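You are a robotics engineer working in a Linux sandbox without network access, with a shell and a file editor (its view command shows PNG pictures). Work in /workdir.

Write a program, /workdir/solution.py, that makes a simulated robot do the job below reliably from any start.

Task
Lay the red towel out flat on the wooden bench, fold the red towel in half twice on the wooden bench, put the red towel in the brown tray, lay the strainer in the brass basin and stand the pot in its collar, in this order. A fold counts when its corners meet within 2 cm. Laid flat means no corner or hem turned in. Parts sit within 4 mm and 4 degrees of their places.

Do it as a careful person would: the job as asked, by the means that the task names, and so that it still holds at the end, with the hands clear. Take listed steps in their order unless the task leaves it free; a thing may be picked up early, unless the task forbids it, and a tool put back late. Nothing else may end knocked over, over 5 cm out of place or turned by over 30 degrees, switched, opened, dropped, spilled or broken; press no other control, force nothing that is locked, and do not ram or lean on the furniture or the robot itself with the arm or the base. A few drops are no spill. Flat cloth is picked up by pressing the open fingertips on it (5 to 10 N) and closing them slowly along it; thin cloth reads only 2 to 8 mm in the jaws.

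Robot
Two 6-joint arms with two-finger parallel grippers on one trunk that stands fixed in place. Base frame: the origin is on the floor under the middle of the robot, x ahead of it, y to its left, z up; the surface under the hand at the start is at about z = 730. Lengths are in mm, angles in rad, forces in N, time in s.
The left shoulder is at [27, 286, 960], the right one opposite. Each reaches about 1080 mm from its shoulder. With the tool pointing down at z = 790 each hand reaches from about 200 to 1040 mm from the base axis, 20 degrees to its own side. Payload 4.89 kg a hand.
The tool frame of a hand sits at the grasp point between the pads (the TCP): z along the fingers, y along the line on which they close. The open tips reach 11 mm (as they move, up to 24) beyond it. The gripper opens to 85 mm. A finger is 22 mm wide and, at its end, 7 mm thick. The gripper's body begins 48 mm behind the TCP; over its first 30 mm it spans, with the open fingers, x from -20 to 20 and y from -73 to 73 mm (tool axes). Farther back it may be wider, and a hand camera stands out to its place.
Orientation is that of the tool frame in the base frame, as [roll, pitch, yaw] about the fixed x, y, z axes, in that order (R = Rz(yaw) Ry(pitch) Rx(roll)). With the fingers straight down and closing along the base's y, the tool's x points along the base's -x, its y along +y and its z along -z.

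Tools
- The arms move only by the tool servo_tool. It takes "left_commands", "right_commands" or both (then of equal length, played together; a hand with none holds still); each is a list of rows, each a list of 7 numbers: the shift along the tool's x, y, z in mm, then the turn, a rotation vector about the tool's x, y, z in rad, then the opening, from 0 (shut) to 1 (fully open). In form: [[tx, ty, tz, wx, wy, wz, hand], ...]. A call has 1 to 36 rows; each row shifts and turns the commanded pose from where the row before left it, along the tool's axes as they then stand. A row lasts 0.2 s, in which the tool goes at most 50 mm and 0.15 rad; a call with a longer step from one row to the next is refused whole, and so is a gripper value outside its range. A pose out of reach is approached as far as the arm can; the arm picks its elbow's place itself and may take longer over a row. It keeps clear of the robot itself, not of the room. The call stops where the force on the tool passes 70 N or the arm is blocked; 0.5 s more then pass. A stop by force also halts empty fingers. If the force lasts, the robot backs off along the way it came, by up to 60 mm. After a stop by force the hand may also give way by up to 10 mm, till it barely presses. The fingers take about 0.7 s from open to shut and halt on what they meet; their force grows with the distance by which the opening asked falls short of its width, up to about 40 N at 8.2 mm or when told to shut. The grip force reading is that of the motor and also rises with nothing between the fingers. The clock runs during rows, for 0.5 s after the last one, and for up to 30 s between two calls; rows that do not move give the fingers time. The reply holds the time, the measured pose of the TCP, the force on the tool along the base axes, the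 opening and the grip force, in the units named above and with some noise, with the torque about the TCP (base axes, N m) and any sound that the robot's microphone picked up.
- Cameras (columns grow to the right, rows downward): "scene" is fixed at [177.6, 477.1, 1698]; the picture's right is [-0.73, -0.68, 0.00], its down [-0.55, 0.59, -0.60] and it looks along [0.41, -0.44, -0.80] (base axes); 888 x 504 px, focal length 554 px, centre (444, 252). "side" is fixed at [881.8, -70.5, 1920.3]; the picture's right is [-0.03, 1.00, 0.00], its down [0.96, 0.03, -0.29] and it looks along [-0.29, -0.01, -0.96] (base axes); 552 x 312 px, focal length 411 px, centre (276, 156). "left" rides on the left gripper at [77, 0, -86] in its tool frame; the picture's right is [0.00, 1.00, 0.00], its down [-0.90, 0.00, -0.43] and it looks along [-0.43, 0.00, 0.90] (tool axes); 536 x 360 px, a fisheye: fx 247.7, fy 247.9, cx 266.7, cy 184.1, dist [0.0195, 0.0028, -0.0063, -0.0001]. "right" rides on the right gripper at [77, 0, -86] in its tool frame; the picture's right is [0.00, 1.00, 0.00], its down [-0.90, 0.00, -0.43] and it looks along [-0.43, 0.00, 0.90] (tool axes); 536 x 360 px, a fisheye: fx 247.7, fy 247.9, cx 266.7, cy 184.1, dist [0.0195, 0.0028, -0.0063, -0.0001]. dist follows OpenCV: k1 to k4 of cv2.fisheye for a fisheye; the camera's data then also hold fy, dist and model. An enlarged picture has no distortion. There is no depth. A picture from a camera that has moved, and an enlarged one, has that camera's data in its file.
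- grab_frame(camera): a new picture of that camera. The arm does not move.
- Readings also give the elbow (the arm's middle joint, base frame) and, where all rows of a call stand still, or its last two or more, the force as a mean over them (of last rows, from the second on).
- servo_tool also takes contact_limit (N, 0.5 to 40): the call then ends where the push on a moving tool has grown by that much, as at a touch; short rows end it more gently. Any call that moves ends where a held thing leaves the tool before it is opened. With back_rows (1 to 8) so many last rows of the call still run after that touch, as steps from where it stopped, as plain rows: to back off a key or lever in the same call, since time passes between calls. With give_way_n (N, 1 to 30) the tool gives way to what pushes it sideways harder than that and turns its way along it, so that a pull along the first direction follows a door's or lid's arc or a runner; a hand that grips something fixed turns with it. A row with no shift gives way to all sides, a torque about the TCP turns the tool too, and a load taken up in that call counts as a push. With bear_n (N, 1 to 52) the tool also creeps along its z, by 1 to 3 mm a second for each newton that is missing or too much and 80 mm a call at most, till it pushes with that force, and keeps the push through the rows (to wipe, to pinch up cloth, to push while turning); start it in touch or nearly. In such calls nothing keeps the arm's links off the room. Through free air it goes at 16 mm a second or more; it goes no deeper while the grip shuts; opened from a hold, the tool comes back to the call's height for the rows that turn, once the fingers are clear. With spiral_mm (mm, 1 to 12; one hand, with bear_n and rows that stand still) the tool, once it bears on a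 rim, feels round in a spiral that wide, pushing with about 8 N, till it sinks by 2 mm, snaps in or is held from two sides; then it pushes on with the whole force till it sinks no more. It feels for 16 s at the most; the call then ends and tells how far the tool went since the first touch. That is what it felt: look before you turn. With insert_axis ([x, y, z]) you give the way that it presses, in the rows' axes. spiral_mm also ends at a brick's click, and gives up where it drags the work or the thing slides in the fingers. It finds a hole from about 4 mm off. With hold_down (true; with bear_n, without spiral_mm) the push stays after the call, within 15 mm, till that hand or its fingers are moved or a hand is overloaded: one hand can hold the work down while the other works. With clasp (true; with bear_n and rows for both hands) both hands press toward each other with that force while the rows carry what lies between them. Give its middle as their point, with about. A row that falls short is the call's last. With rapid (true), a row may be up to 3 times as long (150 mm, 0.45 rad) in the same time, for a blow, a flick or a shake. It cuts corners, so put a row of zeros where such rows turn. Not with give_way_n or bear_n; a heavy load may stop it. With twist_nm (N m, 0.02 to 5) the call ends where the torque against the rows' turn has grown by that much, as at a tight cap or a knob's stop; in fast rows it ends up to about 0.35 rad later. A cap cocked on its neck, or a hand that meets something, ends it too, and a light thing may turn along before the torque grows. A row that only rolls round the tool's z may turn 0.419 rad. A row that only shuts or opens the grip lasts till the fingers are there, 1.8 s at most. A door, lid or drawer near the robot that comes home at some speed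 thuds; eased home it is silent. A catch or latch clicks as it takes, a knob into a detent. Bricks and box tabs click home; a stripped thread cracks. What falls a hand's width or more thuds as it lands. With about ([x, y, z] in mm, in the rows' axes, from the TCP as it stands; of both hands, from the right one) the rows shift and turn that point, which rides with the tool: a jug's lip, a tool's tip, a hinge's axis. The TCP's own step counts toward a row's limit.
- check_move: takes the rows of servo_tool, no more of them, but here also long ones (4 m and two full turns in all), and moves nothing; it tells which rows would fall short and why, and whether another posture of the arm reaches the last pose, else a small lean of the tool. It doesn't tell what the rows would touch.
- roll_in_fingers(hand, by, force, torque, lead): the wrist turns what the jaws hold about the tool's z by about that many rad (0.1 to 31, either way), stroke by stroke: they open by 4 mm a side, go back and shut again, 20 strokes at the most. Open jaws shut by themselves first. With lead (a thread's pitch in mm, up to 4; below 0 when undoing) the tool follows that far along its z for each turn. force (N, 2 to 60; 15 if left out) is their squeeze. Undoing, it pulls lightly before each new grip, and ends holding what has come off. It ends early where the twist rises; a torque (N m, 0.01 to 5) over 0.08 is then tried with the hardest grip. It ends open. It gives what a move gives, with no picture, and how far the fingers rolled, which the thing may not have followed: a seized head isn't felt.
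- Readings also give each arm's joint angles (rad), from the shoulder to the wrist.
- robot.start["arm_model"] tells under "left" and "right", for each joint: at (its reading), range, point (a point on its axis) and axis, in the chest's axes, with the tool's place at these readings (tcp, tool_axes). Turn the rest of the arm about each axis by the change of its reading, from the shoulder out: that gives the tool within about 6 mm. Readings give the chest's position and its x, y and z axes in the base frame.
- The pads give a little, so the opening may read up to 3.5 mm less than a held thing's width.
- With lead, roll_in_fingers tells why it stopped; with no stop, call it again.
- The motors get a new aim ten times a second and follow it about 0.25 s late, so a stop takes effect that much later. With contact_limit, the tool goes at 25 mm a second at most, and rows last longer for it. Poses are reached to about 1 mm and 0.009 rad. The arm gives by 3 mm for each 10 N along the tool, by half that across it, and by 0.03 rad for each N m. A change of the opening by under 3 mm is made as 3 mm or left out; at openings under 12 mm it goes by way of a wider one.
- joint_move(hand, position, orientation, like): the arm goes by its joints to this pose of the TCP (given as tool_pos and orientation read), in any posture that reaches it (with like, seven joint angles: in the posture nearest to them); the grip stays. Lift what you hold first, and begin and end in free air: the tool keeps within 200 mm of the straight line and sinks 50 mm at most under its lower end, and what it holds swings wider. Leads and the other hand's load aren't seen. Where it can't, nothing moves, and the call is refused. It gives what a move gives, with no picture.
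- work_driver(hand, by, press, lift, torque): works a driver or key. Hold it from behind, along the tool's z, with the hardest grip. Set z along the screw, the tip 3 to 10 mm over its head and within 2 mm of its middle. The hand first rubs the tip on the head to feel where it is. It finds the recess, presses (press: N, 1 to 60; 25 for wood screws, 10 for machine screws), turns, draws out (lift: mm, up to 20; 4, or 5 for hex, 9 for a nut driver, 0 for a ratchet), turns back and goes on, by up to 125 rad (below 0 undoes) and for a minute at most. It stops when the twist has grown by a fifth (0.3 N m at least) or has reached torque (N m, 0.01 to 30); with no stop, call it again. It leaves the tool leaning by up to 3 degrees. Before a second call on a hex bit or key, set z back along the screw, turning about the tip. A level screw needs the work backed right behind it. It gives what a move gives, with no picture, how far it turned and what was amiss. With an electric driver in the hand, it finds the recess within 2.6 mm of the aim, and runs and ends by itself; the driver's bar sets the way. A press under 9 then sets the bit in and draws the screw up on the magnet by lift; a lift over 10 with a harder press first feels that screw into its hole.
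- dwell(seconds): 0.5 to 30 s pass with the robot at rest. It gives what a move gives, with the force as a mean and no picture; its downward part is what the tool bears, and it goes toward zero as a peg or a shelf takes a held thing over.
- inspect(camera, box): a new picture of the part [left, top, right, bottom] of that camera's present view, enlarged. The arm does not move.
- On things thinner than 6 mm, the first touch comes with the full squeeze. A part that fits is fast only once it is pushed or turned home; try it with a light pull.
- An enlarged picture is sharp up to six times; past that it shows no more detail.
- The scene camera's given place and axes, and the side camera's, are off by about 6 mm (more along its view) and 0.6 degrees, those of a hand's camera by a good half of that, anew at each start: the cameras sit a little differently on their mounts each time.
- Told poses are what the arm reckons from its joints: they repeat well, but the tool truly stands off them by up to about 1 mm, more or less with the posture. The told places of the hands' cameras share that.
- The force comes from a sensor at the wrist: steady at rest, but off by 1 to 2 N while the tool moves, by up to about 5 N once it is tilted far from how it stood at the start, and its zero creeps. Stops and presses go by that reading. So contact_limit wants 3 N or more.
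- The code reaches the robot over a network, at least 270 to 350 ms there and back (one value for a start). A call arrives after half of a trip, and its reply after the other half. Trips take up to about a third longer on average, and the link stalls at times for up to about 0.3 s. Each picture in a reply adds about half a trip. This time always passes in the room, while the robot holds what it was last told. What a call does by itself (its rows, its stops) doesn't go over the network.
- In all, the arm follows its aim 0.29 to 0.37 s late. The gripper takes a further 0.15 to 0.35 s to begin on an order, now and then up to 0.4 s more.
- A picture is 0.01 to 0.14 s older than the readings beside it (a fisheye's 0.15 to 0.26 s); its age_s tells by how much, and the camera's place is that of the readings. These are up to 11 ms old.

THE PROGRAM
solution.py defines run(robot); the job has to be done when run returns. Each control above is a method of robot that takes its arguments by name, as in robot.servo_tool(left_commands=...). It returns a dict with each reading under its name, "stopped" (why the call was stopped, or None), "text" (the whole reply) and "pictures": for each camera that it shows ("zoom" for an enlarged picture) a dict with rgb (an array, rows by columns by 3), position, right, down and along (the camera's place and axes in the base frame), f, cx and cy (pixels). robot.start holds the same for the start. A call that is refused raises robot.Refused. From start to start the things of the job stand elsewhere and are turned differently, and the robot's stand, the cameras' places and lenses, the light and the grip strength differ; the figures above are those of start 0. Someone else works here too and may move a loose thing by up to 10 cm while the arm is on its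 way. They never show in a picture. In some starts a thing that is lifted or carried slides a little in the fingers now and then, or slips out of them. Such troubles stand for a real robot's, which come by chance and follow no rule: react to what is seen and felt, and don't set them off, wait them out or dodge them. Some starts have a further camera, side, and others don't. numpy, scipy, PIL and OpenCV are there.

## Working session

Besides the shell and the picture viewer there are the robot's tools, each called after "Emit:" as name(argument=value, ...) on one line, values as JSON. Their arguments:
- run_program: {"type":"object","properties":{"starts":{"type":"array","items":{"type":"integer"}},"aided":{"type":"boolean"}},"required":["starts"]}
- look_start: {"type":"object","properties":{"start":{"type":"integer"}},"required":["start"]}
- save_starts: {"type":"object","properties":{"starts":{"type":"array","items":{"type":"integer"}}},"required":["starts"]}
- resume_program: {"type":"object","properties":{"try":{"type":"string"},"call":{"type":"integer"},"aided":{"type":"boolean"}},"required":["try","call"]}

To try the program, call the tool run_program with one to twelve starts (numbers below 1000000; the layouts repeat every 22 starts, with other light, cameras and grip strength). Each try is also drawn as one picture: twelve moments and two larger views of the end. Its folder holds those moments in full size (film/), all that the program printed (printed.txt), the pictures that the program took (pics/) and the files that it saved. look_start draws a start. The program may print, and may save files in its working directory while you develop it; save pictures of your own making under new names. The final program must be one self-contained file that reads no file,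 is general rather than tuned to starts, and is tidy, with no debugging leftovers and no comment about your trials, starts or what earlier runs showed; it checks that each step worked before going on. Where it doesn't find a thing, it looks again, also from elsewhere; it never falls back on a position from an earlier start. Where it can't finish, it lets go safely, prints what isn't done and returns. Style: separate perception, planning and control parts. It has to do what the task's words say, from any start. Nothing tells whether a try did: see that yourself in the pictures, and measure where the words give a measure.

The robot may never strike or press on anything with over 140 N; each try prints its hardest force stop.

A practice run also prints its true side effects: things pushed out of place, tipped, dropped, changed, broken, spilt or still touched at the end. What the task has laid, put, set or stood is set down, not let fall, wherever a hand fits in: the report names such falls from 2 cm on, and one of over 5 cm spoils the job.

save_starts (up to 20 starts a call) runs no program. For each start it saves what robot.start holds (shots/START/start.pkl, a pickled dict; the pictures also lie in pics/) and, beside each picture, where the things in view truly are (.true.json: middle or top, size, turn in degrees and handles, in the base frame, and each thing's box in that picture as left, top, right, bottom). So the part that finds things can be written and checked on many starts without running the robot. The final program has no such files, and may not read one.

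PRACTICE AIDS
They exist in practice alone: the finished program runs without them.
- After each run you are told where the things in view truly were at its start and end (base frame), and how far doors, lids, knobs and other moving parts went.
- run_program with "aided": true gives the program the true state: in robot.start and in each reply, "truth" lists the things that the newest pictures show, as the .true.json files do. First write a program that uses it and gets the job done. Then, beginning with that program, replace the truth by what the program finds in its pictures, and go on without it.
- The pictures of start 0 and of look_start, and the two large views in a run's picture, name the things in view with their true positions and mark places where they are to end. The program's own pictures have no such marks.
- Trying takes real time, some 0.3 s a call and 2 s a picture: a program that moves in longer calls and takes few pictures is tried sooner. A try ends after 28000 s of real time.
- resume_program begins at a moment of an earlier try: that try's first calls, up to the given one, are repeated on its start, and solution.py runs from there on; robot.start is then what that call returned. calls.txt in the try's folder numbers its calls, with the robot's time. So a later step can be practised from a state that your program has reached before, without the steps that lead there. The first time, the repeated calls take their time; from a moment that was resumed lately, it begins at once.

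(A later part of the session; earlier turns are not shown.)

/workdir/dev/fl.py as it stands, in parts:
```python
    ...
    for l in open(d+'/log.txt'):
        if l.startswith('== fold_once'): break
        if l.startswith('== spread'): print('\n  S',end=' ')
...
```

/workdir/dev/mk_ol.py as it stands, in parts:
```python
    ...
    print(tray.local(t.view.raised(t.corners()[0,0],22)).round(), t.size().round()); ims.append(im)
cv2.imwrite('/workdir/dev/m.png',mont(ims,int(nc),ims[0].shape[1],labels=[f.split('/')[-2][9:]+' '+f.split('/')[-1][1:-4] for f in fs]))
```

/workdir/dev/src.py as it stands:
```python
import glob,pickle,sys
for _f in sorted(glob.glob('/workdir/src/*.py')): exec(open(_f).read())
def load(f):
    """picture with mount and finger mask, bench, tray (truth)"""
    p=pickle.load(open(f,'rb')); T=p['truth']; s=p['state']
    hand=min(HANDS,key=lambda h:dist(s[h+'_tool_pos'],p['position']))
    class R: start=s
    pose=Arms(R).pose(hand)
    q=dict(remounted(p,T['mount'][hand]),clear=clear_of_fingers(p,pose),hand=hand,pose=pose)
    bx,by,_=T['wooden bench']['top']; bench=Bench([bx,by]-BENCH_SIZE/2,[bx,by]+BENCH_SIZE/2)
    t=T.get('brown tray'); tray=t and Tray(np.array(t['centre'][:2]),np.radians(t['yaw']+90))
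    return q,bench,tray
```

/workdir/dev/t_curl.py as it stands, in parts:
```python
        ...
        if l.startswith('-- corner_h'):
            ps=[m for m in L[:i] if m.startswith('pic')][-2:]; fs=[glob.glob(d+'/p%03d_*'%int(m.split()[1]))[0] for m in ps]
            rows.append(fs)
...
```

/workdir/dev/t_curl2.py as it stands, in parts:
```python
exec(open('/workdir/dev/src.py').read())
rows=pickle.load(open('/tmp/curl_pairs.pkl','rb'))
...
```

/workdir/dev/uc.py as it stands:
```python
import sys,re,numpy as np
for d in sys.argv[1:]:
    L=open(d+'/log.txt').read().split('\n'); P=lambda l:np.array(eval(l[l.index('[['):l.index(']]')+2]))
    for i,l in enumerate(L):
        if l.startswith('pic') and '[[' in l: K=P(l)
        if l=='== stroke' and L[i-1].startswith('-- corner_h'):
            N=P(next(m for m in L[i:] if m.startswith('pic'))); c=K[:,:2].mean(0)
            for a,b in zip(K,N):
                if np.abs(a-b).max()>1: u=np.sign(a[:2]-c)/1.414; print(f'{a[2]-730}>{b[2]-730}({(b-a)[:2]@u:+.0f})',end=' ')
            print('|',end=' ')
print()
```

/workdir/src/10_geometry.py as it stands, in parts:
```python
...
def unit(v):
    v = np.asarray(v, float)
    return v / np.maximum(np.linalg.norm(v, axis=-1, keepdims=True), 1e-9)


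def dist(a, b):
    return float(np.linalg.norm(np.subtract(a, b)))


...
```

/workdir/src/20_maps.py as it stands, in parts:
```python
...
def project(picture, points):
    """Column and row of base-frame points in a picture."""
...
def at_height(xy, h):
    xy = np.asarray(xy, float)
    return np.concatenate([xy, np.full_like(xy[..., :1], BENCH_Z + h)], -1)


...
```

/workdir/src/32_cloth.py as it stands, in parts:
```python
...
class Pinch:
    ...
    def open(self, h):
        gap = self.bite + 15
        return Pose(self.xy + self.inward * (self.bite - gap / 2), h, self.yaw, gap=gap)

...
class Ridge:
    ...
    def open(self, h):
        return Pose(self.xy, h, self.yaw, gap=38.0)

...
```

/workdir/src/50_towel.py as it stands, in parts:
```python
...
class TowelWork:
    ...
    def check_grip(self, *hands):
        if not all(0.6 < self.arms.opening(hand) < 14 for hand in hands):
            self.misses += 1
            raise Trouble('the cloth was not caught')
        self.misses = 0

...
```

Emit:
run_program(starts=[220,221,222,223,224,225,227,228,234,236,238,240], aided=true)

```text
start 220: the program ran to its end; ended at 699 s after 248 calls; force stops 0; side effects: none; picture: runs/119_start220/film.png
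truly, at the start (base frame, mm): red towel middle [654.0, 334.0, 752.0], its own corners [[706.0, 233.0, 731.0], [629.0, 354.0, 731.0], [566.0, 313.0, 731.0], [742.0, 354.0, 731.0]], 20% lying open; wooden bench top [728.0, -120.0, 730.0], turned 90.0 degrees; towel tray top [451.0, -402.0, 735.0], turned -88.0 degrees; brass basin middle [680.0, -301.0, 755.0], turned -90.0 degrees; brass strainer middle [707.0, -528.0, 744.0], turned 36.0 degrees; brass water pot middle [827.0, -356.0, 783.0], turned 158.0 degrees; reed mat middle [728.0, -385.0, 732.0], turned -90.0 degrees; brown tray middle [451.0, -402.0, 741.0], turned -88.0 degrees
truly, at the end (base frame, mm): red towel middle [443.0, -402.0, 739.0], its own corners [[369.0, -307.0, 743.0], [372.0, -322.0, 753.0], [372.0, -314.0, 761.0], [366.0, -306.0, 740.0]], 26% lying open; wooden bench top [728.0, -120.0, 730.0], turned 90.0 degrees; towel tray top [451.0, -402.0, 735.0], turned -88.0 degrees; brass basin middle [727.0, -323.0, 755.0], turned -114.0 degrees; brass strainer middle [726.0, -323.0, 776.0], turned 36.0 degrees; brass water pot middle [727.0, -322.0, 818.0], turned 160.0 degrees; reed mat middle [728.0, -385.0, 732.0], turned -90.0 degrees; brown tray middle [451.0, -402.0, 741.0], turned -88.0 degrees

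start 221: the program ran to its end; ended at 1014 s after 435 calls; force stops 2, the hardest at 70 N; side effects: towel tray on the floor; gamchha on the floor; towel tray was pushed out of place; towel tray was dropped, not set down; picture: runs/119_start221/film.png
truly, at the start (base frame, mm): red towel middle [614.0, 176.0, 750.0], its own corners [[720.0, 119.0, 731.0], [576.0, 183.0, 731.0], [566.0, 117.0, 733.0], [693.0, 232.0, 731.0]], 21% lying open; wooden bench top [728.0, -270.0, 730.0], turned 90.0 degrees; towel tray top [455.0, -458.0, 735.0], turned -96.0 degrees; brass basin middle [698.0, -500.0, 755.0], turned -78.0 degrees; brass strainer middle [824.0, -709.0, 744.0], turned -58.0 degrees; brass water pot middle [838.0, -556.0, 783.0], turned -78.0 degrees; brown tray middle [455.0, -458.0, 741.0], turned -96.0 degrees; reed mat middle [763.0, -572.0, 732.0], turned -78.0 degrees
truly, at the end (base frame, mm): red towel middle [534.0, 394.0, 21.0], its own corners [[449.0, 410.0, 8.0], [511.0, 375.0, 1.0], [467.0, 347.0, 1.0], [467.0, 441.0, 13.0]], 17% lying open; wooden bench top [728.0, -270.0, 730.0], turned 90.0 degrees; brass basin middle [698.0, -500.0, 755.0], turned -78.0 degrees; brass strainer middle [824.0, -709.0, 744.0], turned -58.0 degrees; brass water pot middle [838.0, -556.0, 783.0], turned -78.0 degrees; reed mat middle [763.0, -572.0, 732.0], turned -78.0 degrees
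Stopped: the towel would not go as it should. Not done: folding the towel and putting it in the tray; laying the strainer in the basin; standing the pot in its collar.

start 222: the program ran to its end; ended at 703 s after 271 calls; force stops 0; side effects: none; picture: runs/119_start222/film.png
truly, at the start (base frame, mm): red towel middle [581.0, 140.0, 752.0], its own corners [[664.0, 48.0, 731.0], [549.0, 151.0, 733.0], [505.0, 90.0, 731.0], [643.0, 190.0, 731.0]], 20% lying open; wooden bench top [678.0, -270.0, 730.0], turned 90.0 degrees; towel tray top [416.0, -580.0, 735.0], turned -85.0 degrees; brass basin middle [656.0, -464.0, 755.0], turned -90.0 degrees; brass strainer middle [655.0, -636.0, 744.0], turned -90.0 degrees; brass water pot middle [812.0, -636.0, 783.0], turned -158.0 degrees; brown tray middle [416.0, -580.0, 741.0], turned -85.0 degrees; reed mat middle [705.0, -548.0, 732.0], turned -90.0 degrees
truly, at the end (base frame, mm): red towel middle [411.0, -574.0, 739.0], its own corners [[335.0, -482.0, 743.0], [332.0, -489.0, 743.0], [332.0, -487.0, 755.0], [333.0, -484.0, 742.0]], 26% lying open; wooden bench top [678.0, -270.0, 730.0], turned 90.0 degrees; towel tray top [416.0, -580.0, 735.0], turned -85.0 degrees; brass basin middle [656.0, -464.0, 755.0], turned -90.0 degrees; brass strainer middle [655.0, -465.0, 776.0], turned -90.0 degrees; brass water pot middle [692.0, -417.0, 807.0], turned 151.0 degrees; reed mat middle [705.0, -548.0, 732.0], turned -90.0 degrees
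Stopped: not in sight: the pot. Not done: standing the pot in its collar.

start 223: the program ran to its end; ended at 481 s after 160 calls; force stops 0; side effects: none; picture: runs/119_start223/film.png
truly, at the start (base frame, mm): red towel middle [549.0, 148.0, 754.0], its own corners [[661.0, 100.0, 731.0], [511.0, 152.0, 732.0], [493.0, 77.0, 731.0], [600.0, 225.0, 731.0]], 20% lying open; wooden bench top [678.0, -270.0, 730.0], turned 90.0 degrees; towel tray top [409.0, -522.0, 735.0], turned -92.0 degrees; brass basin middle [643.0, -453.0, 755.0], turned -80.0 degrees; brass strainer middle [671.0, -623.0, 744.0], turned -80.0 degrees; brass water pot middle [804.0, -518.0, 783.0], turned -36.0 degrees; brown tray middle [409.0, -522.0, 741.0], turned -92.0 degrees
truly, at the end (base frame, mm): red towel middle [569.0, 37.0, 731.0], its own corners [[423.0, -171.0, 731.0], [437.0, 225.0, 740.0], [712.0, 245.0, 733.0], [715.0, -165.0, 738.0]], 98% lying open; wooden bench top [678.0, -270.0, 730.0], turned 90.0 degrees; towel tray top [409.0, -521.0, 735.0], turned -92.0 degrees; brass basin middle [643.0, -453.0, 755.0], turned -80.0 degrees; brass strainer middle [671.0, -623.0, 744.0], turned -80.0 degrees; brass water pot middle [804.0, -518.0, 783.0], turned -36.0 degrees; reed mat middle [705.0, -527.0, 732.0], turned -80.0 degrees
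EXC RuntimeError('time')

start 224: the program ran to its end; ended at 544 s after 215 calls; force stops 0; side effects: none; picture: runs/119_start224/film.png
truly, at the start (base frame, mm): red towel middle [759.0, 406.0, 752.0], its own corners [[857.0, 356.0, 731.0], [729.0, 414.0, 731.0], [708.0, 335.0, 731.0], [822.0, 490.0, 731.0]], 21% lying open; wooden bench top [828.0, -20.0, 730.0], turned 90.0 degrees; towel tray top [549.0, -268.0, 735.0], turned -92.0 degrees; brass basin middle [783.0, -236.0, 755.0], turned -86.0 degrees; brass strainer middle [791.0, -408.0, 744.0], turned -86.0 degrees; brass water pot middle [932.0, -419.0, 783.0], turned -165.0 degrees; dish cloth middle [179.0, -879.0, 911.0], its own corners [[332.0, -718.0, 911.0], [29.0, -726.0, 911.0], [32.0, -1030.0, 911.0], [334.0, -1022.0, 911.0]], 100% lying open
truly, at the end (base frame, mm): red towel middle [631.0, 173.0, 731.0], its own corners [[487.0, -31.0, 734.0], [491.0, 371.0, 742.0], [778.0, 376.0, 734.0], [763.0, -9.0, 744.0]], 100% lying open; wooden bench top [828.0, -20.0, 730.0], turned 90.0 degrees; towel tray top [549.0, -268.0, 735.0], turned -92.0 degrees; brass basin middle [783.0, -236.0, 755.0], turned -86.0 degrees; brass strainer middle [791.0, -408.0, 744.0], turned -86.0 degrees; brass water pot middle [932.0, -419.0, 783.0], turned -165.0 degrees; reed mat middle [836.0, -317.0, 732.0], turned -86.0 degrees; brown tray middle [549.0, -268.0, 741.0], turned -92.0 degrees
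EXC RuntimeError('time')

start 225: the program ran to its end; ended at 483 s after 188 calls; force stops 0; side effects: none; picture: runs/119_start225/film.png
truly, at the start (base frame, mm): red towel middle [515.0, 289.0, 749.0], its own corners [[575.0, 185.0, 731.0], [491.0, 306.0, 733.0], [421.0, 237.0, 731.0], [623.0, 323.0, 731.0]], 22% lying open; wooden bench top [628.0, -170.0, 730.0], turned 90.0 degrees; towel tray top [355.0, -435.0, 735.0], turned -87.0 degrees; brass basin middle [585.0, -349.0, 755.0], turned -90.0 degrees; brass strainer middle [646.0, -577.0, 744.0], turned 117.0 degrees; brass water pot middle [743.0, -405.0, 783.0], turned 146.0 degrees; reed mat middle [634.0, -433.0, 732.0], turned -90.0 degrees; brown tray middle [355.0, -435.0, 741.0], turned -87.0 degrees
truly, at the end (base frame, mm): red towel middle [569.0, 143.0, 738.0], its own corners [[537.0, 92.0, 731.0], [564.0, 336.0, 733.0], [563.0, 349.0, 731.0], [555.0, 66.0, 731.0]], 35% lying open; wooden bench top [628.0, -170.0, 730.0], turned 90.0 degrees; towel tray top [355.0, -435.0, 735.0], turned -87.0 degrees; brass basin middle [598.0, -358.0, 755.0], turned -105.0 degrees; brass strainer middle [646.0, -577.0, 744.0], turned 117.0 degrees; brass water pot middle [743.0, -405.0, 783.0], turned 146.0 degrees; brown tray middle [355.0, -435.0, 741.0], turned -87.0 degrees; reed mat middle [634.0, -433.0, 732.0], turned -90.0 degrees
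EXC RuntimeError('time')

start 227: the program ran to its end; ended at 792 s after 277 calls; force stops 0; side effects: none; picture: runs/119_start227/film.png
truly, at the start (base frame, mm): red towel middle [537.0, 93.0, 750.0], its own corners [[608.0, -2.0, 731.0], [509.0, 106.0, 731.0], [470.0, 49.0, 731.0], [627.0, 148.0, 731.0]], 23% lying open; wooden bench top [628.0, -370.0, 730.0], turned 90.0 degrees; towel tray top [343.0, -623.0, 735.0], turned -91.0 degrees; brass basin middle [590.0, -547.0, 755.0], turned -86.0 degrees; brass strainer middle [601.0, -719.0, 744.0], turned -86.0 degrees; brass water pot middle [723.0, -694.0, 783.0], turned -177.0 degrees; camera rig leaflet middle [367.0, -1294.0, 1213.0], turned -90.0 degrees; brown tray middle [343.0, -623.0, 741.0], turned -91.0 degrees
truly, at the end (base frame, mm): red towel middle [345.0, -624.0, 740.0], its own corners [[284.0, -537.0, 757.0], [290.0, -512.0, 741.0], [292.0, -511.0, 742.0], [292.0, -526.0, 753.0]], 26% lying open; wooden bench top [628.0, -370.0, 730.0], turned 90.0 degrees; towel tray top [343.0, -621.0, 735.0], turned -91.0 degrees; brass basin middle [590.0, -547.0, 755.0], turned -86.0 degrees; brass strainer middle [591.0, -547.0, 776.0], turned -86.0 degrees; brass water pot middle [590.0, -545.0, 818.0], turned -176.0 degrees; brown tray middle [343.0, -621.0, 741.0], turned -91.0 degrees; reed mat middle [645.0, -627.0, 732.0], turned -86.0 degrees

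start 228: the program ran to its end; ended at 560 s after 189 calls; force stops 0; side effects: none; picture: runs/119_start228/film.png
truly, at the start (base frame, mm): red towel middle [627.0, 179.0, 750.0], its own corners [[725.0, 110.0, 731.0], [591.0, 185.0, 731.0], [567.0, 113.0, 731.0], [698.0, 250.0, 731.0]], 22% lying open; wooden bench top [678.0, -270.0, 730.0], turned 90.0 degrees; towel tray top [400.0, -517.0, 735.0], turned -91.0 degrees; brass basin middle [622.0, -408.0, 755.0], turned -179.0 degrees; brass strainer middle [714.0, -660.0, 744.0], turned -8.0 degrees; brass water pot middle [820.0, -514.0, 781.0], turned 123.0 degrees; reed mat middle [678.0, -535.0, 732.0], turned -90.0 degrees; brown tray middle [400.0, -517.0, 741.0], turned -91.0 degrees
truly, at the end (base frame, mm): red towel middle [569.0, 45.0, 732.0], its own corners [[425.0, 254.0, 731.0], [435.0, -146.0, 731.0], [712.0, -156.0, 731.0], [715.0, 240.0, 731.0]], 99% lying open; wooden bench top [678.0, -270.0, 730.0], turned 90.0 degrees; towel tray top [400.0, -517.0, 735.0], turned -91.0 degrees; brass basin middle [622.0, -408.0, 755.0], turned -179.0 degrees; brass strainer middle [714.0, -660.0, 744.0], turned -8.0 degrees; brass water pot middle [820.0, -514.0, 781.0], turned 123.0 degrees; reed mat middle [678.0, -535.0, 732.0], turned -90.0 degrees
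EXC RuntimeError('time')

start 234: the program ran to its end; ended at 489 s after 228 calls; force stops 0; side effects: none; picture: runs/119_start234/film.png
truly, at the start (base frame, mm): red towel middle [494.0, 95.0, 750.0], its own corners [[559.0, -6.0, 731.0], [466.0, 112.0, 731.0], [401.0, 51.0, 731.0], [600.0, 108.0, 731.0]], 23% lying open; wooden bench top [628.0, -320.0, 730.0], turned 90.0 degrees; towel tray top [362.0, -573.0, 735.0], turned -93.0 degrees; brass basin middle [592.0, -478.0, 755.0], turned -89.0 degrees; brass strainer middle [586.0, -686.0, 744.0], turned 93.0 degrees; brass water pot middle [744.0, -608.0, 783.0], turned 32.0 degrees; brown tray middle [362.0, -573.0, 741.0], turned -93.0 degrees; reed mat middle [642.0, -561.0, 732.0], turned -89.0 degrees
truly, at the end (base frame, mm): red towel middle [600.0, 78.0, 731.0], its own corners [[467.0, 296.0, 732.0], [442.0, -117.0, 737.0], [733.0, -132.0, 738.0], [755.0, 267.0, 742.0]], 99% lying open; wooden bench top [628.0, -320.0, 730.0], turned 90.0 degrees; towel tray top [362.0, -573.0, 735.0], turned -93.0 degrees; brass basin middle [592.0, -478.0, 755.0], turned -89.0 degrees; brass strainer middle [586.0, -686.0, 744.0], turned 93.0 degrees; brass water pot middle [744.0, -608.0, 783.0], turned 32.0 degrees; brown tray middle [362.0, -573.0, 741.0], turned -93.0 degrees; reed mat middle [642.0, -561.0, 732.0], turned -89.0 degrees
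EXC RuntimeError('time')

start 236: the program ran to its end; ended at 549 s after 208 calls; force stops 0; side effects: none; picture: runs/119_start236/film.png
truly, at the start (base frame, mm): red towel middle [547.0, 225.0, 752.0], its own corners [[645.0, 165.0, 731.0], [518.0, 240.0, 732.0], [498.0, 157.0, 731.0], [614.0, 305.0, 731.0]], 21% lying open; wooden bench top [678.0, -170.0, 730.0], turned 90.0 degrees; towel tray top [419.0, -445.0, 735.0], turned -88.0 degrees; brass basin middle [645.0, -373.0, 755.0], turned 0.0 degrees; brass strainer middle [640.0, -529.0, 744.0], turned -92.0 degrees; brass water pot middle [827.0, -474.0, 782.0], turned 23.0 degrees; brown tray middle [419.0, -445.0, 741.0], turned -88.0 degrees
truly, at the end (base frame, mm): red towel middle [417.0, -429.0, 739.0], its own corners [[344.0, -332.0, 738.0], [367.0, -339.0, 741.0], [352.0, -339.0, 757.0], [343.0, -332.0, 736.0]], 26% lying open; wooden bench top [678.0, -170.0, 730.0], turned 90.0 degrees; towel tray top [418.0, -438.0, 735.0], turned -88.0 degrees; brass basin middle [645.0, -373.0, 755.0], turned 0.0 degrees; brass strainer middle [645.0, -374.0, 776.0], turned -97.0 degrees; brass water pot middle [645.0, -373.0, 818.0], turned 24.0 degrees; brown tray middle [418.0, -438.0, 741.0], turned -88.0 degrees; reed mat middle [693.0, -443.0, 732.0], turned -92.0 degrees

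start 238: the program ran to its end; ended at 497 s after 175 calls; force stops 0; side effects: none; picture: runs/119_start238/film.png
truly, at the start (base frame, mm): red towel middle [496.0, 198.0, 754.0], its own corners [[599.0, 140.0, 731.0], [468.0, 207.0, 732.0], [451.0, 131.0, 732.0], [572.0, 269.0, 731.0]], 22% lying open; wooden bench top [628.0, -270.0, 730.0], turned 90.0 degrees; towel tray top [374.0, -524.0, 735.0], turned -92.0 degrees; brass basin middle [606.0, -479.0, 755.0], turned -90.0 degrees; brass strainer middle [604.0, -651.0, 744.0], turned -90.0 degrees; brass water pot middle [742.0, -665.0, 783.0], turned -44.0 degrees; reed mat middle [654.0, -563.0, 732.0], turned -90.0 degrees; brown tray middle [374.0, -524.0, 741.0], turned -92.0 degrees
truly, at the end (base frame, mm): red towel middle [328.0, -187.0, 735.0], its own corners [[271.0, -2.0, 731.0], [275.0, -361.0, 768.0], [295.0, -147.0, 749.0], [272.0, -7.0, 735.0]], 41% lying open; wooden bench top [628.0, -270.0, 730.0], turned 90.0 degrees; towel tray top [373.0, -502.0, 735.0], turned -94.0 degrees; brass basin middle [606.0, -479.0, 755.0], turned -90.0 degrees; brass strainer middle [604.0, -651.0, 744.0], turned -90.0 degrees; brass water pot middle [742.0, -665.0, 783.0], turned -44.0 degrees; brown tray middle [373.0, -502.0, 741.0], turned -94.0 degrees
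EXC RuntimeError('time')

start 240: the program ran to its end; ended at 463 s after 161 calls; force stops 0; side effects: none; picture: runs/119_start240/film.png
truly, at the start (base frame, mm): red towel middle [521.0, 123.0, 751.0], its own corners [[622.0, 66.0, 731.0], [481.0, 127.0, 731.0], [477.0, 63.0, 731.0], [583.0, 198.0, 731.0]], 21% lying open; wooden bench top [628.0, -320.0, 730.0], turned 90.0 degrees; towel tray top [371.0, -543.0, 735.0], turned -87.0 degrees; brass basin middle [591.0, -486.0, 755.0], turned -89.0 degrees; brass strainer middle [617.0, -677.0, 744.0], turned 72.0 degrees; brass water pot middle [779.0, -635.0, 782.0], turned 47.0 degrees; brown tray middle [371.0, -543.0, 741.0], turned -87.0 degrees; reed mat middle [641.0, -568.0, 732.0], turned -89.0 degrees
truly, at the end (base frame, mm): red towel middle [370.0, -536.0, 739.0], its own corners [[293.0, -444.0, 738.0], [300.0, -457.0, 745.0], [296.0, -447.0, 750.0], [292.0, -443.0, 736.0]], 26% lying open; wooden bench top [628.0, -320.0, 730.0], turned 90.0 degrees; towel tray top [371.0, -543.0, 735.0], turned -87.0 degrees; brass basin middle [591.0, -486.0, 755.0], turned -89.0 degrees; brass strainer middle [591.0, -485.0, 776.0], turned 73.0 degrees; brass water pot middle [591.0, -484.0, 818.0], turned 42.0 degrees; brown tray middle [371.0, -543.0, 741.0], turned -87.0 degrees; reed mat middle [641.0, -568.0, 732.0], turned -89.0 degrees
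```

```bash
cd /workdir; python3 dev/st.py runs/119_* | sed -e 's/stopped in row [0-9]* //g; s/the held thing left the tool[^}]*/SLIP/g; s/the cloth was not caught/MISS/g; s/the force on the tool passed[^}]*/FORCE/g' | cut -c1-420; python3 dev/uc.py runs/119_*; python3 - <<'EOF'
import glob,re,numpy as np
E=[]
for f in glob.glob('/workdir/runs/119_*/log.txt'):
    for l in open(f):
        if l.startswith('-- corner_h'):
            a,b=re.findall(r'\[[^\[\]]*\]',l)[:2]; E+=list(zip(eval(b),eval(a)))
E=np.array(E)
for a,b in ((0,2),(2,4),(4,6),(6,8),(8,11),(11,14),(14,40)):
    s=E[(E[:,0]>=a)&(E[:,0]<b),1]; print(a,b,len(s),np.percentile(s,[0,10,25,50,75,90,100]).round(1))
EOF
```

```text
119_start220 tSSStSSSkckcSckc
  t=454 flat z [1,6,1,6] 1.0 741.0 f1 R [1,15,7] L [4,0,4] True,[157,421],0.521,0.006 
   f2 x[8,8,0,4] y[-26,-5,0,-2] z[19,31,4,9] P27 D31 True,[149,209],0.257,0.004  STOW
   f2 x[6,6,0,3] y[-16,-8,0,-1] z[23,31,10,13] P17 D23 True,[156,214],0.272,0.0  B B end t=699
119_start221 tt {trail (left hand): SLIP} Rt {trail (right hand): SLIP} Rt {trail (left hand): SLIP} Rt {trail (left hand): FORCE} Rt {trail (left hand): FORCE} RtS {spread MISS} RSSkSSckc
  t=455 flat z [1,10,1,9] 0.99 745.0RRRRRRRRRRRRRRRRRRRRRRRRRRR end t=1010
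119_start222 tS {spread MISS} RtSSSckSckc
  t=357 flat z [1,6,3,7] 0.99 741.0 f1 R [2,6,18] L [5,2,4] True,[156,421],0.519,0.009 
   f2 x[-3,-6,0,5] y[-16,-2,0,1] z[8,15,8,12] P19 D19 True,[153,210],0.26,0.003  STOW
   f2 x[-1,-1,0,2] y[-5,-3,0,2] z[13,25,12,13] P8 D13 True,[155,212],0.268,0.002  B B {set_into (right hand): SLIP}  {try_to_stack (right hand): SLIP}  B {find_parts not in sight: the pot}  {try_to_stack not in sight: the pot}  B {try_to_stack the pot is not where it was}  B {try_to_stack the pot is not where it was}  B {try_to_stack the pot is not where it was}  B {find_parts not in sight: the pot}  {try_to_stack no
119_start223 ttSScSckc
  t=259 flat z [1,7,1,1] 0.99 740.0 f1 R [0,-1,7] L [4,-10,2] True,[151,419],0.52,0.006 
   f2 x[36,14,0,4] y[8,-209,0,-10] z[4,2,1,3] P218 D218 False,[259,236],0.306,0.167 ttSSS end t=481
119_start224 ttSSckckckcSSckckckcSkckS end t=543
119_start225 tSSkkckckcSkckcSkckc
  t=412 flat z [2,5,3,1] 0.99 742.0 f1 R [-1,-2,6] L [1,-1,2] True,[150,418],0.513,0.004  {fold_again a pose was out of reach} Rt end t=483
119_start227 tSSSckc
  t=228 flat z [1,5,3,1] 0.99 740.0 f1 R [5,8,7] L [0,1,2] True,[151,418],0.519,0.014 
   f2 x[19,9,0,-1] y[-5,2,0,1] z[16,22,2,4] P21 D24 False,[160,213],0.263,0.126 tttSSSckckc
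  t=555 flat z [1,7,1,1] 0.99 741.0 f1 R [1,6,7] L [2,3,1] True,[152,420],0.52,0.01 
   f2 x[8,9,0,2] y[-13,-8,0,3] z[21,31,5,6] P17 D29 True,[152,210],0.264,0.007  STOW
   f2 x[2,-6,0,2] y[-14,-25,0,1] z[23,27,11,12] P27 D31 True,[159,218],0.274,0.024  B B end t=791
119_start228 tSSS {spread (right hand): SLIP} Rt {trail MISS} Rt {trail MISS} RtSS {spread MISS} RtttSkckckcS end t=560
119_start234 tSS {spread (left hand): SLIP} RckcSkcRcRcRcRcRcRcRcRcRcRcRcRkcRcRcRcRcRcRcRcR end t=484
119_start236 ttSS {spread MISS} RSckckc
  t=269 flat z [9,7,9,1] 0.99 739.0 f1 R [6,7,16] L [4,2,1] True,[155,420],0.522,0.004 
   f2 x[30,10,0,3] y[-6,-6,0,2] z[4,25,1,2] P31 D31 True,[154,212],0.269,0.011  STOW
   f2 x[24,9,0,1] y[-7,-7,0,0] z[11,27,6,8] P25 D25 True,[158,213],0.275,0.005  B {set_into (right hand): SLIP}  {try_to_stack (right hand): SLIP}  B B end t=548
119_start238 tSSSkSckckckcSkckc
  t=439 flat z [1,1,6,2] 0.99 742.0 f1 R [2,-2,0] L [1,-5,4] True,[151,415],0.511,0.008  {fold_again (right hand): SLIP} R end t=496
119_start240 ttSkkSc
  t=216 flat z [1,6,11,1] 0.98 741.0 f1 R [4,6,5] L [4,3,2] True,[154,415],0.509,0.006 
   f2 x[7,1,0,4] y[-17,-5,0,3] z[11,16,1,3] P20 D22 True,[153,213],0.267,0.001  STOW
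   f2 x[8,4,0,1] y[-14,-4,0,-1] z[15,20,6,8] P16 D18 True,[155,210],0.267,0.0  B B end t=462
9>1(+4) 1>1(-4) 19>8(+5) | 6>6(-4) 1>1(-1) 11>6(+6) 9>1(+4) | 1>1(+0) 9>9(+6) 16>10(+20) | 5>3(-22) 6>8(-28) 1>1(-7) 9>11(+8) | 11>7(+2) 8>1(+6) 13>6(+8) 9>3(+15) | 8>1(+4) 17>7(+16) 1>1(-4) 1>1(-4) | 5>5(-3) 15>9(+0) 9>6(+9) 8>18(+18) | 18>9(-8) | 5>4(+1) 9>9(-8) 6>6(-2) 9>15(+10) | 3>3(+0) 11>11(-2) 12>17(+14) | 17>10(-3) | 10>10(+2) | 1>1(-5) 1>1(+42) 1>1(-0) 1>1(-42) | 9>8(+4) 1>1(+1) | 8>3(-9) 1>1(-1) 1>1(-1) | 14>1(-8) 3>4(+0) 10>10(-2) | 2>2(+0) 1>1(-2) 11>5(+4) | 13>5(+8) 1>1(-2) 1>1(-1) | 13>7(+0) 10>6(+8) 1>1(-1) | 6>1(+0) | 1>1(-1) 1>1(-26) 1>1(-4) 19>12(+21) | 12>1(-1) | 15>7(+4) | 11>9(+7) 13>7(+6) | | 1>1(-3) 13>8(-1) 24>12(+20) | 1>1(-3) 8>10(+4) 12>8(+2) 1>1(-1) | 10>10(-1) 8>6(-2) | 11>6(+4) 1>1(-4) 2>2(-2) | 
0 2 77 [-6.7 -2.7 -1.5 -0.3  0.7  2.1  7.4]
2 4 18 [-0.7 -0.   0.4  1.2  1.9  2.3  2.8]
4 6 10 [-0.8  1.7  2.6  3.   3.5  3.6  3.8]
6 8 19 [-1.8  2.7  3.2  3.3  3.8  4.5  5.6]
8 11 36 [-0.4  2.4  3.4  5.   6.4  7.3  9.5]
11 14 20 [ 1.2  1.3  1.8  6.4  8.1  8.7 10.5]
14 40 12 [-0.1  5.8  7.3 11.  14.6 15.4 18.5]
```

```bash
cd /workdir && cat > dev/cz.py <<'EOF'
exec(open('/workdir/dev/src.py').read())
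import re
rows=[]
for d in sys.argv[1:]:
    L=open(d+'/log.txt').read().split('\n')
    i=max(k for k,l in enumerate(L) if l=='== fold_once'); i=max(k for k,l in enumerate(L[:i]) if l.startswith('-- corner_h'))
    print(d,L[i]); C=np.array(eval(L[i][L[i].index('[['):L[i].index(']]')+2]))
    ps=[m for m in L[:i] if m.startswith('pic')][-8:]; fs=[glob.glob(d+'/p%03d_*'%int(m.split()[1]))[0] for m in ps]
    row=[]
    for k in (0,2,3,1):
        for s in (0,4):
            q,_,_=load(fs[k+s]); c=C[k]+unit(C.mean(0)-C[k])*25; px=project(q,at_height(c,2)); r=45*q['f']/dist(q['position'],at_height(c,2))
            im=cv2.getRectSubPix(q['rgb'],(int(2*r),int(2*r)),tuple(map(float,px))); row.append(cv2.resize(im,(220,220),interpolation=cv2.INTER_CUBIC))
    rows.append(np.hstack(row))
cv2.imwrite('/workdir/dev/m.png',np.vstack(rows)[...,::-1])
EOF
python3 dev/cz.py runs/119_start{220,222,227,236,240}; grep -n "" runs/119_start221/log.txt | grep -v "pic\|-- \|fit " | cut -c1-230 | sed -n '1,200p' | awk '/find_tray/ && NR>100 {c++} c<3' | tail -n +14 | head -70
```

```text
runs/119_start220 -- corner_heights [0.4, 3.0, 4.0, -1.4] [1, 6, 6, 1] [[431.0, -78.0], [433.0, 324.0], [713.0, -85.0], [716.0, 317.0]] -0.005
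runs/119_start222 -- corner_heights [-0.5, 4.4, 3.8, 1.9] [1, 7, 6, 3] [[435.0, -155.0], [440.0, 249.0], [718.0, -150.0], [720.0, 240.0]] -0.016
runs/119_start227 -- corner_heights [-2.6, -0.3, 3.2, 0.2] [1, 1, 7, 1] [[433.0, -202.0], [422.0, 205.0], [711.0, -200.0], [706.0, 201.0]] 0.012
runs/119_start236 -- corner_heights [3.6, 0.7, 3.2, 2.6] [9, 1, 7, 9] [[427.0, -164.0], [424.0, 245.0], [712.0, -162.0], [706.0, 240.0]] -0.002
runs/119_start240 -- corner_heights [-0.6, 0.7, 3.3, 2.6] [1, 1, 6, 11] [[422.0, -156.0], [429.0, 252.0], [707.0, -162.0], [708.0, 240.0]] -0.031
21:  [62] t=42.1 l [627.3, 254.7, 405.7] F[0.1, -0.6, -0.1] g85.1 r [604.7, -679.9, 290.4] F[-0.2, 0.1, 0.7] g85.1 
23:  [68] t=46.8 l [645.0, 40.6, 404.4] F[-0.2, -0.4, 0.6] g85.1 r [604.9, -679.9, 290.5] F[0.4, 0.4, 0.8] g85.1 
26:== trail
27:  [74] t=51.5 l [691.6, 224.7, 129.9] F[-0.5, -0.4, 0.8] g57.4 r [605.2, -679.7, 290.4] F[0.2, 0.7, 0.7] g85.1 
28:  [77] t=53.6 l [691.6, 225.6, 22.4] F[-0.9, -1.5, 7.4] g57.7 
29:  [87] t=57.1 l [662.9, 221.8, 30.4] F[-0.2, -0.3, 0.2] g2.2 
30:  [116] t=65.3 l [581.0, 46.0, 266.6] F[1.1, -2.2, -0.2] g2.2 
31:  [128] t=68.6 l [580.3, 289.3, 32.9] F[0.7, -1.8, 0.8] g2.2 
32:  [132] t=70.6 l [579.9, 328.3, 95.9] F[0.3, -1.9, 0.1] g24.1 
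33:  [135] t=73.9 l [644.9, 38.7, 404.6] F[-0.6, 0.0, 0.1] g85.1 r [604.0, -679.9, 290.1] F[0.0, 0.1, 0.9] g85.1 
36:== trail
37:  [139] t=77.7 l [615.6, -84.8, 130.9] F[-0.4, -0.3, 0.7] g49.2 r [604.3, -678.9, 291.0] F[-0.2, 0.1, 0.7] g85.1 
38:  [142] t=79.9 l [614.6, -83.0, 23.2] F[-0.9, -1.0, 4.8] g49.2 
39:  [149] t=83.3 l [614.2, -59.4, 31.2] F[-0.3, -0.2, 0.0] g7.8 
40:  [159] t=86.6 l [588.2, -207.1, 447.6] F[0.9, -2.0, 0.5] g0.0 stopped in row 12 (left hand): the held thing left the tool; the commanded pose is now the measured one
41:!! trail stopped in row 12 (left hand): the held thing left the tool; the commanded pose is now the measured one
42:== recover
43:  [165] t=92.2 l [587.8, -158.6, 505.0] F[1.3, -1.8, -0.5] g24.1 
44:  [167] t=94.5 l [646.3, 40.2, 406.3] F[-0.6, -0.1, 0.5] g85.1 r [604.3, -679.3, 291.1] F[-0.2, -0.2, 0.6] g85.1 
47:== trail
48:  [172] t=99.7 l [519.1, 509.3, 261.5] F[-0.5, 0.3, 0.3] g85.1 r [625.9, -258.4, 130.2] F[0.4, 0.3, 0.3] g56.2 
49:  [175] t=101.9 r [624.3, -258.7, 21.1] F[-1.1, 0.0, 3.3] g56.2 
50:  [183] t=105.3 r [596.9, -249.4, 30.7] F[0.4, 0.4, 0.4] g8.5 
51:  [197] t=109.3 r [584.8, 153.9, 428.5] F[-0.1, 1.9, -1.8] g0.0 stopped in row 16 (right hand): the held thing left the tool; the commanded pose is now the measured one
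52:!! trail stopped in row 16 (right hand): the held thing left the tool; the commanded pose is now the measured one
53:== recover
54:  [204] t=115.0 r [584.8, 107.7, 487.1] F[0.0, 2.0, -1.8] g24.1 
55:  [210] t=120.7 l [645.1, 39.8, 404.6] F[-0.4, -0.2, 0.6] g85.1 r [604.5, -678.0, 292.3] F[0.2, 0.2, 0.9] g85.1 
58:== trail
59:  [215] t=125.2 l [623.8, 43.3, 129.4] F[0.0, -0.5, 0.5] g57.4 r [603.5, -680.0, 290.2] F[-0.2, 0.2, 0.7] g85.1 
60:  [224] t=128.1 l [623.5, 41.5, 23.3] F[-1.9, -1.5, 9.4] g61.0 
61:  [240] t=131.4 l [624.1, 72.8, 32.0] F[-0.2, -0.7, 0.6] g28.9 stopped in row 12 (left hand): the held thing left the tool; the commanded pose is now the measured one
62:!! trail stopped in row 12 (left hand): the held thing left the tool; the commanded pose is now the measured one
63:== recover
64:  [255] t=137.4 l [624.4, 72.9, 106.5] F[-0.5, 0.2, 0.0] g23.7 
65:  [256] t=140.0 l [646.0, 40.1, 405.6] F[0.0, 0.2, 0.2] g84.7 r [603.7, -679.0, 291.0] F[0.5, 0.3, 0.5] g85.1 
68:== trail
69:  [261] t=144.9 l [653.0, 59.4, 128.5] F[0.0, -0.2, 0.2] g57.0 r [604.8, -679.6, 291.1] F[0.6, -0.1, 0.7] g85.1 
70:  [264] t=146.8 l [653.8, 59.1, 43.2] F[-0.8, -1.4, 4.4] g57.0 stops so far: 1, the hardest at 70 N | stopped in row 6 (left hand): the force on the tool passed its limit at 70 N (the readings are from after the stop); the comm
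71:!! trail stopped in row 6 (left hand): the force on the tool passed its limit at 70 N (the readings are from after the stop); the commanded pose is now the measured one
72:== recover
73:  [272] t=153.1 l [654.3, 58.6, 116.6] F[-0.2, 0.2, 0.1] g24.1 stops so far: 1, the hardest at 70 N
74:  [274] t=156.1 l [646.8, 40.4, 405.6] F[-0.4, 0.8, 0.5] g84.7 r [603.7, -679.1, 291.3] F[0.6, 0.1, 0.8] g85.1 stops so far: 1, the hardest at 70 N
77:== trail
78:  [279] t=161.1 l [656.0, 56.8, 129.2] F[-0.4, -0.3, 0.8] g57.0 r [604.5, -679.5, 291.7] F[0.1, 0.7, 0.7] g85.1 stops so far: 1, the hardest at 70 N
79:  [283] t=163.3 l [657.3, 54.0, 40.6] F[-6.8, -0.3, 44.7] g62.2 stops so far: 1, the hardest at 70 N
80:  [290] t=165.8 l [643.1, 61.0, 47.9] F[-1.2, -1.4, 4.7] g10.7 stops so far: 2, the hardest at 70 N | stopped in row 9 (left hand): the force on the tool passed its limit at 70 N (the readings are from after the stop); the comm
81:!! trail stopped in row 9 (left hand): the force on the tool passed its limit at 70 N (the readings are from after the stop); the commanded pose is now the measured one
82:== recover
83:  [303] t=173.3 l [579.6, 40.3, 58.0] F[-0.4, 0.4, 0.9] g0.0 r [604.5, -679.2, 290.8] F[0.6, -0.1, 1.0] g85.1 stops so far: 2, the hardest at 70 N
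84:  [305] t=175.9 l [578.2, 41.0, 127.4] F[-0.5, -0.1, -0.5] g24.1 stops so far: 2, the hardest at 70 N
85:  [308] t=179.1 l [646.4, 39.6, 405.2] F[-0.7, 0.5, 0.8] g85.1 r [604.4, -678.9, 290.7] F[0.3, 0.4, 0.3] g85.1 stops so far: 2, the hardest at 70 N
88:== trail
89:  [312] t=183.1 l [384.9, 129.5, 130.1] F[0.1, -0.3, 1.0] g57.4 r [604.2, -678.8, 290.7] F[0.2, 0.3, 0.5] g85.1 stops so far: 2, the hardest at 70 N
90:  [316] t=185.3 l [386.8, 130.6, 22.0] F[-0.1, 1.0, 7.9] g58.1 stops so far: 2, the hardest at 70 N
91:  [328] t=188.9 l [410.1, 144.2, 31.2] F[-0.7, 0.1, -0.9] g3.0 stops so far: 2, the hardest at 70 N
92:  [358] t=197.1 l [581.0, 93.7, 219.7] F[1.3, -1.8, -0.3] g3.0 stops so far: 2, the hardest at 70 N
93:  [367] t=199.7 l [581.5, 288.2, 32.5] F[0.6, -2.0, 0.8] g3.0 stops so far: 2, the hardest at 70 N
94:  [373] t=201.7 l [581.3, 327.4, 95.9] F[0.8, -1.1, -0.7] g24.1 stops so far: 2, the hardest at 70 N
95:  [377] t=205.0 l [644.9, 39.7, 403.8] F[-0.1, 0.2, 0.1] g85.1 r [604.4, -680.3, 291.1] F[0.3, 0.5, 0.0] g85.1 stops so far: 2, the hardest at 70 N
98:== spread
99:  [382] t=209.9 l [670.4, 43.5, 129.4] F[-1.0, 0.2, 0.3] g58.8 r [497.2, -151.8, 131.2] F[0.3, -0.1, 0.6] g49.6 stops so far: 2, the hardest at 70 N
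100:  [389] t=213.0 l [669.9, 42.8, 25.8] F[-2.4, -1.2, 14.0] g57.4 r [499.5, -151.5, 23.0] F[1.1, 3.1, 6.3] g53.3 stops so far: 2, the hardest at 70 N
101:  [403] t=216.4 l [642.8, 48.5, 31.9] F[1.3, 6.6, -2.6] g6.7 r [496.3, -131.4, 31.5] F[-0.1, -4.6, 3.7] g30.7 stops so far: 2, the hardest at 70 N
102:!! spread the cloth was not caught
103:== recover
104:  [423] t=222.8 l [641.4, 46.4, 104.5] F[-0.6, 0.5, -0.2] g24.4 r [496.8, -128.6, 100.8] F[0.0, 0.6, -0.1] g30.7 stops so far: 2, the hardest at 70 N
105:  [431] t=226.8 l [646.5, 38.2, 403.9] F[-0.4, -0.5, 0.1] g85.1 r [605.4, -680.1, 289.9] F[-0.3, 0.8, 0.6] g85.1 stops so far: 2, the hardest at 70 N
108:== spread
109:  [437] t=232.2 l [585.0, 280.5, 130.4] F[-0.2, 0.2, 0.0] g56.2 r [516.3, -150.3, 130.7] F[-0.2, 0.7, 0.4] g57.4 stops so far: 2, the hardest at 70 N
```

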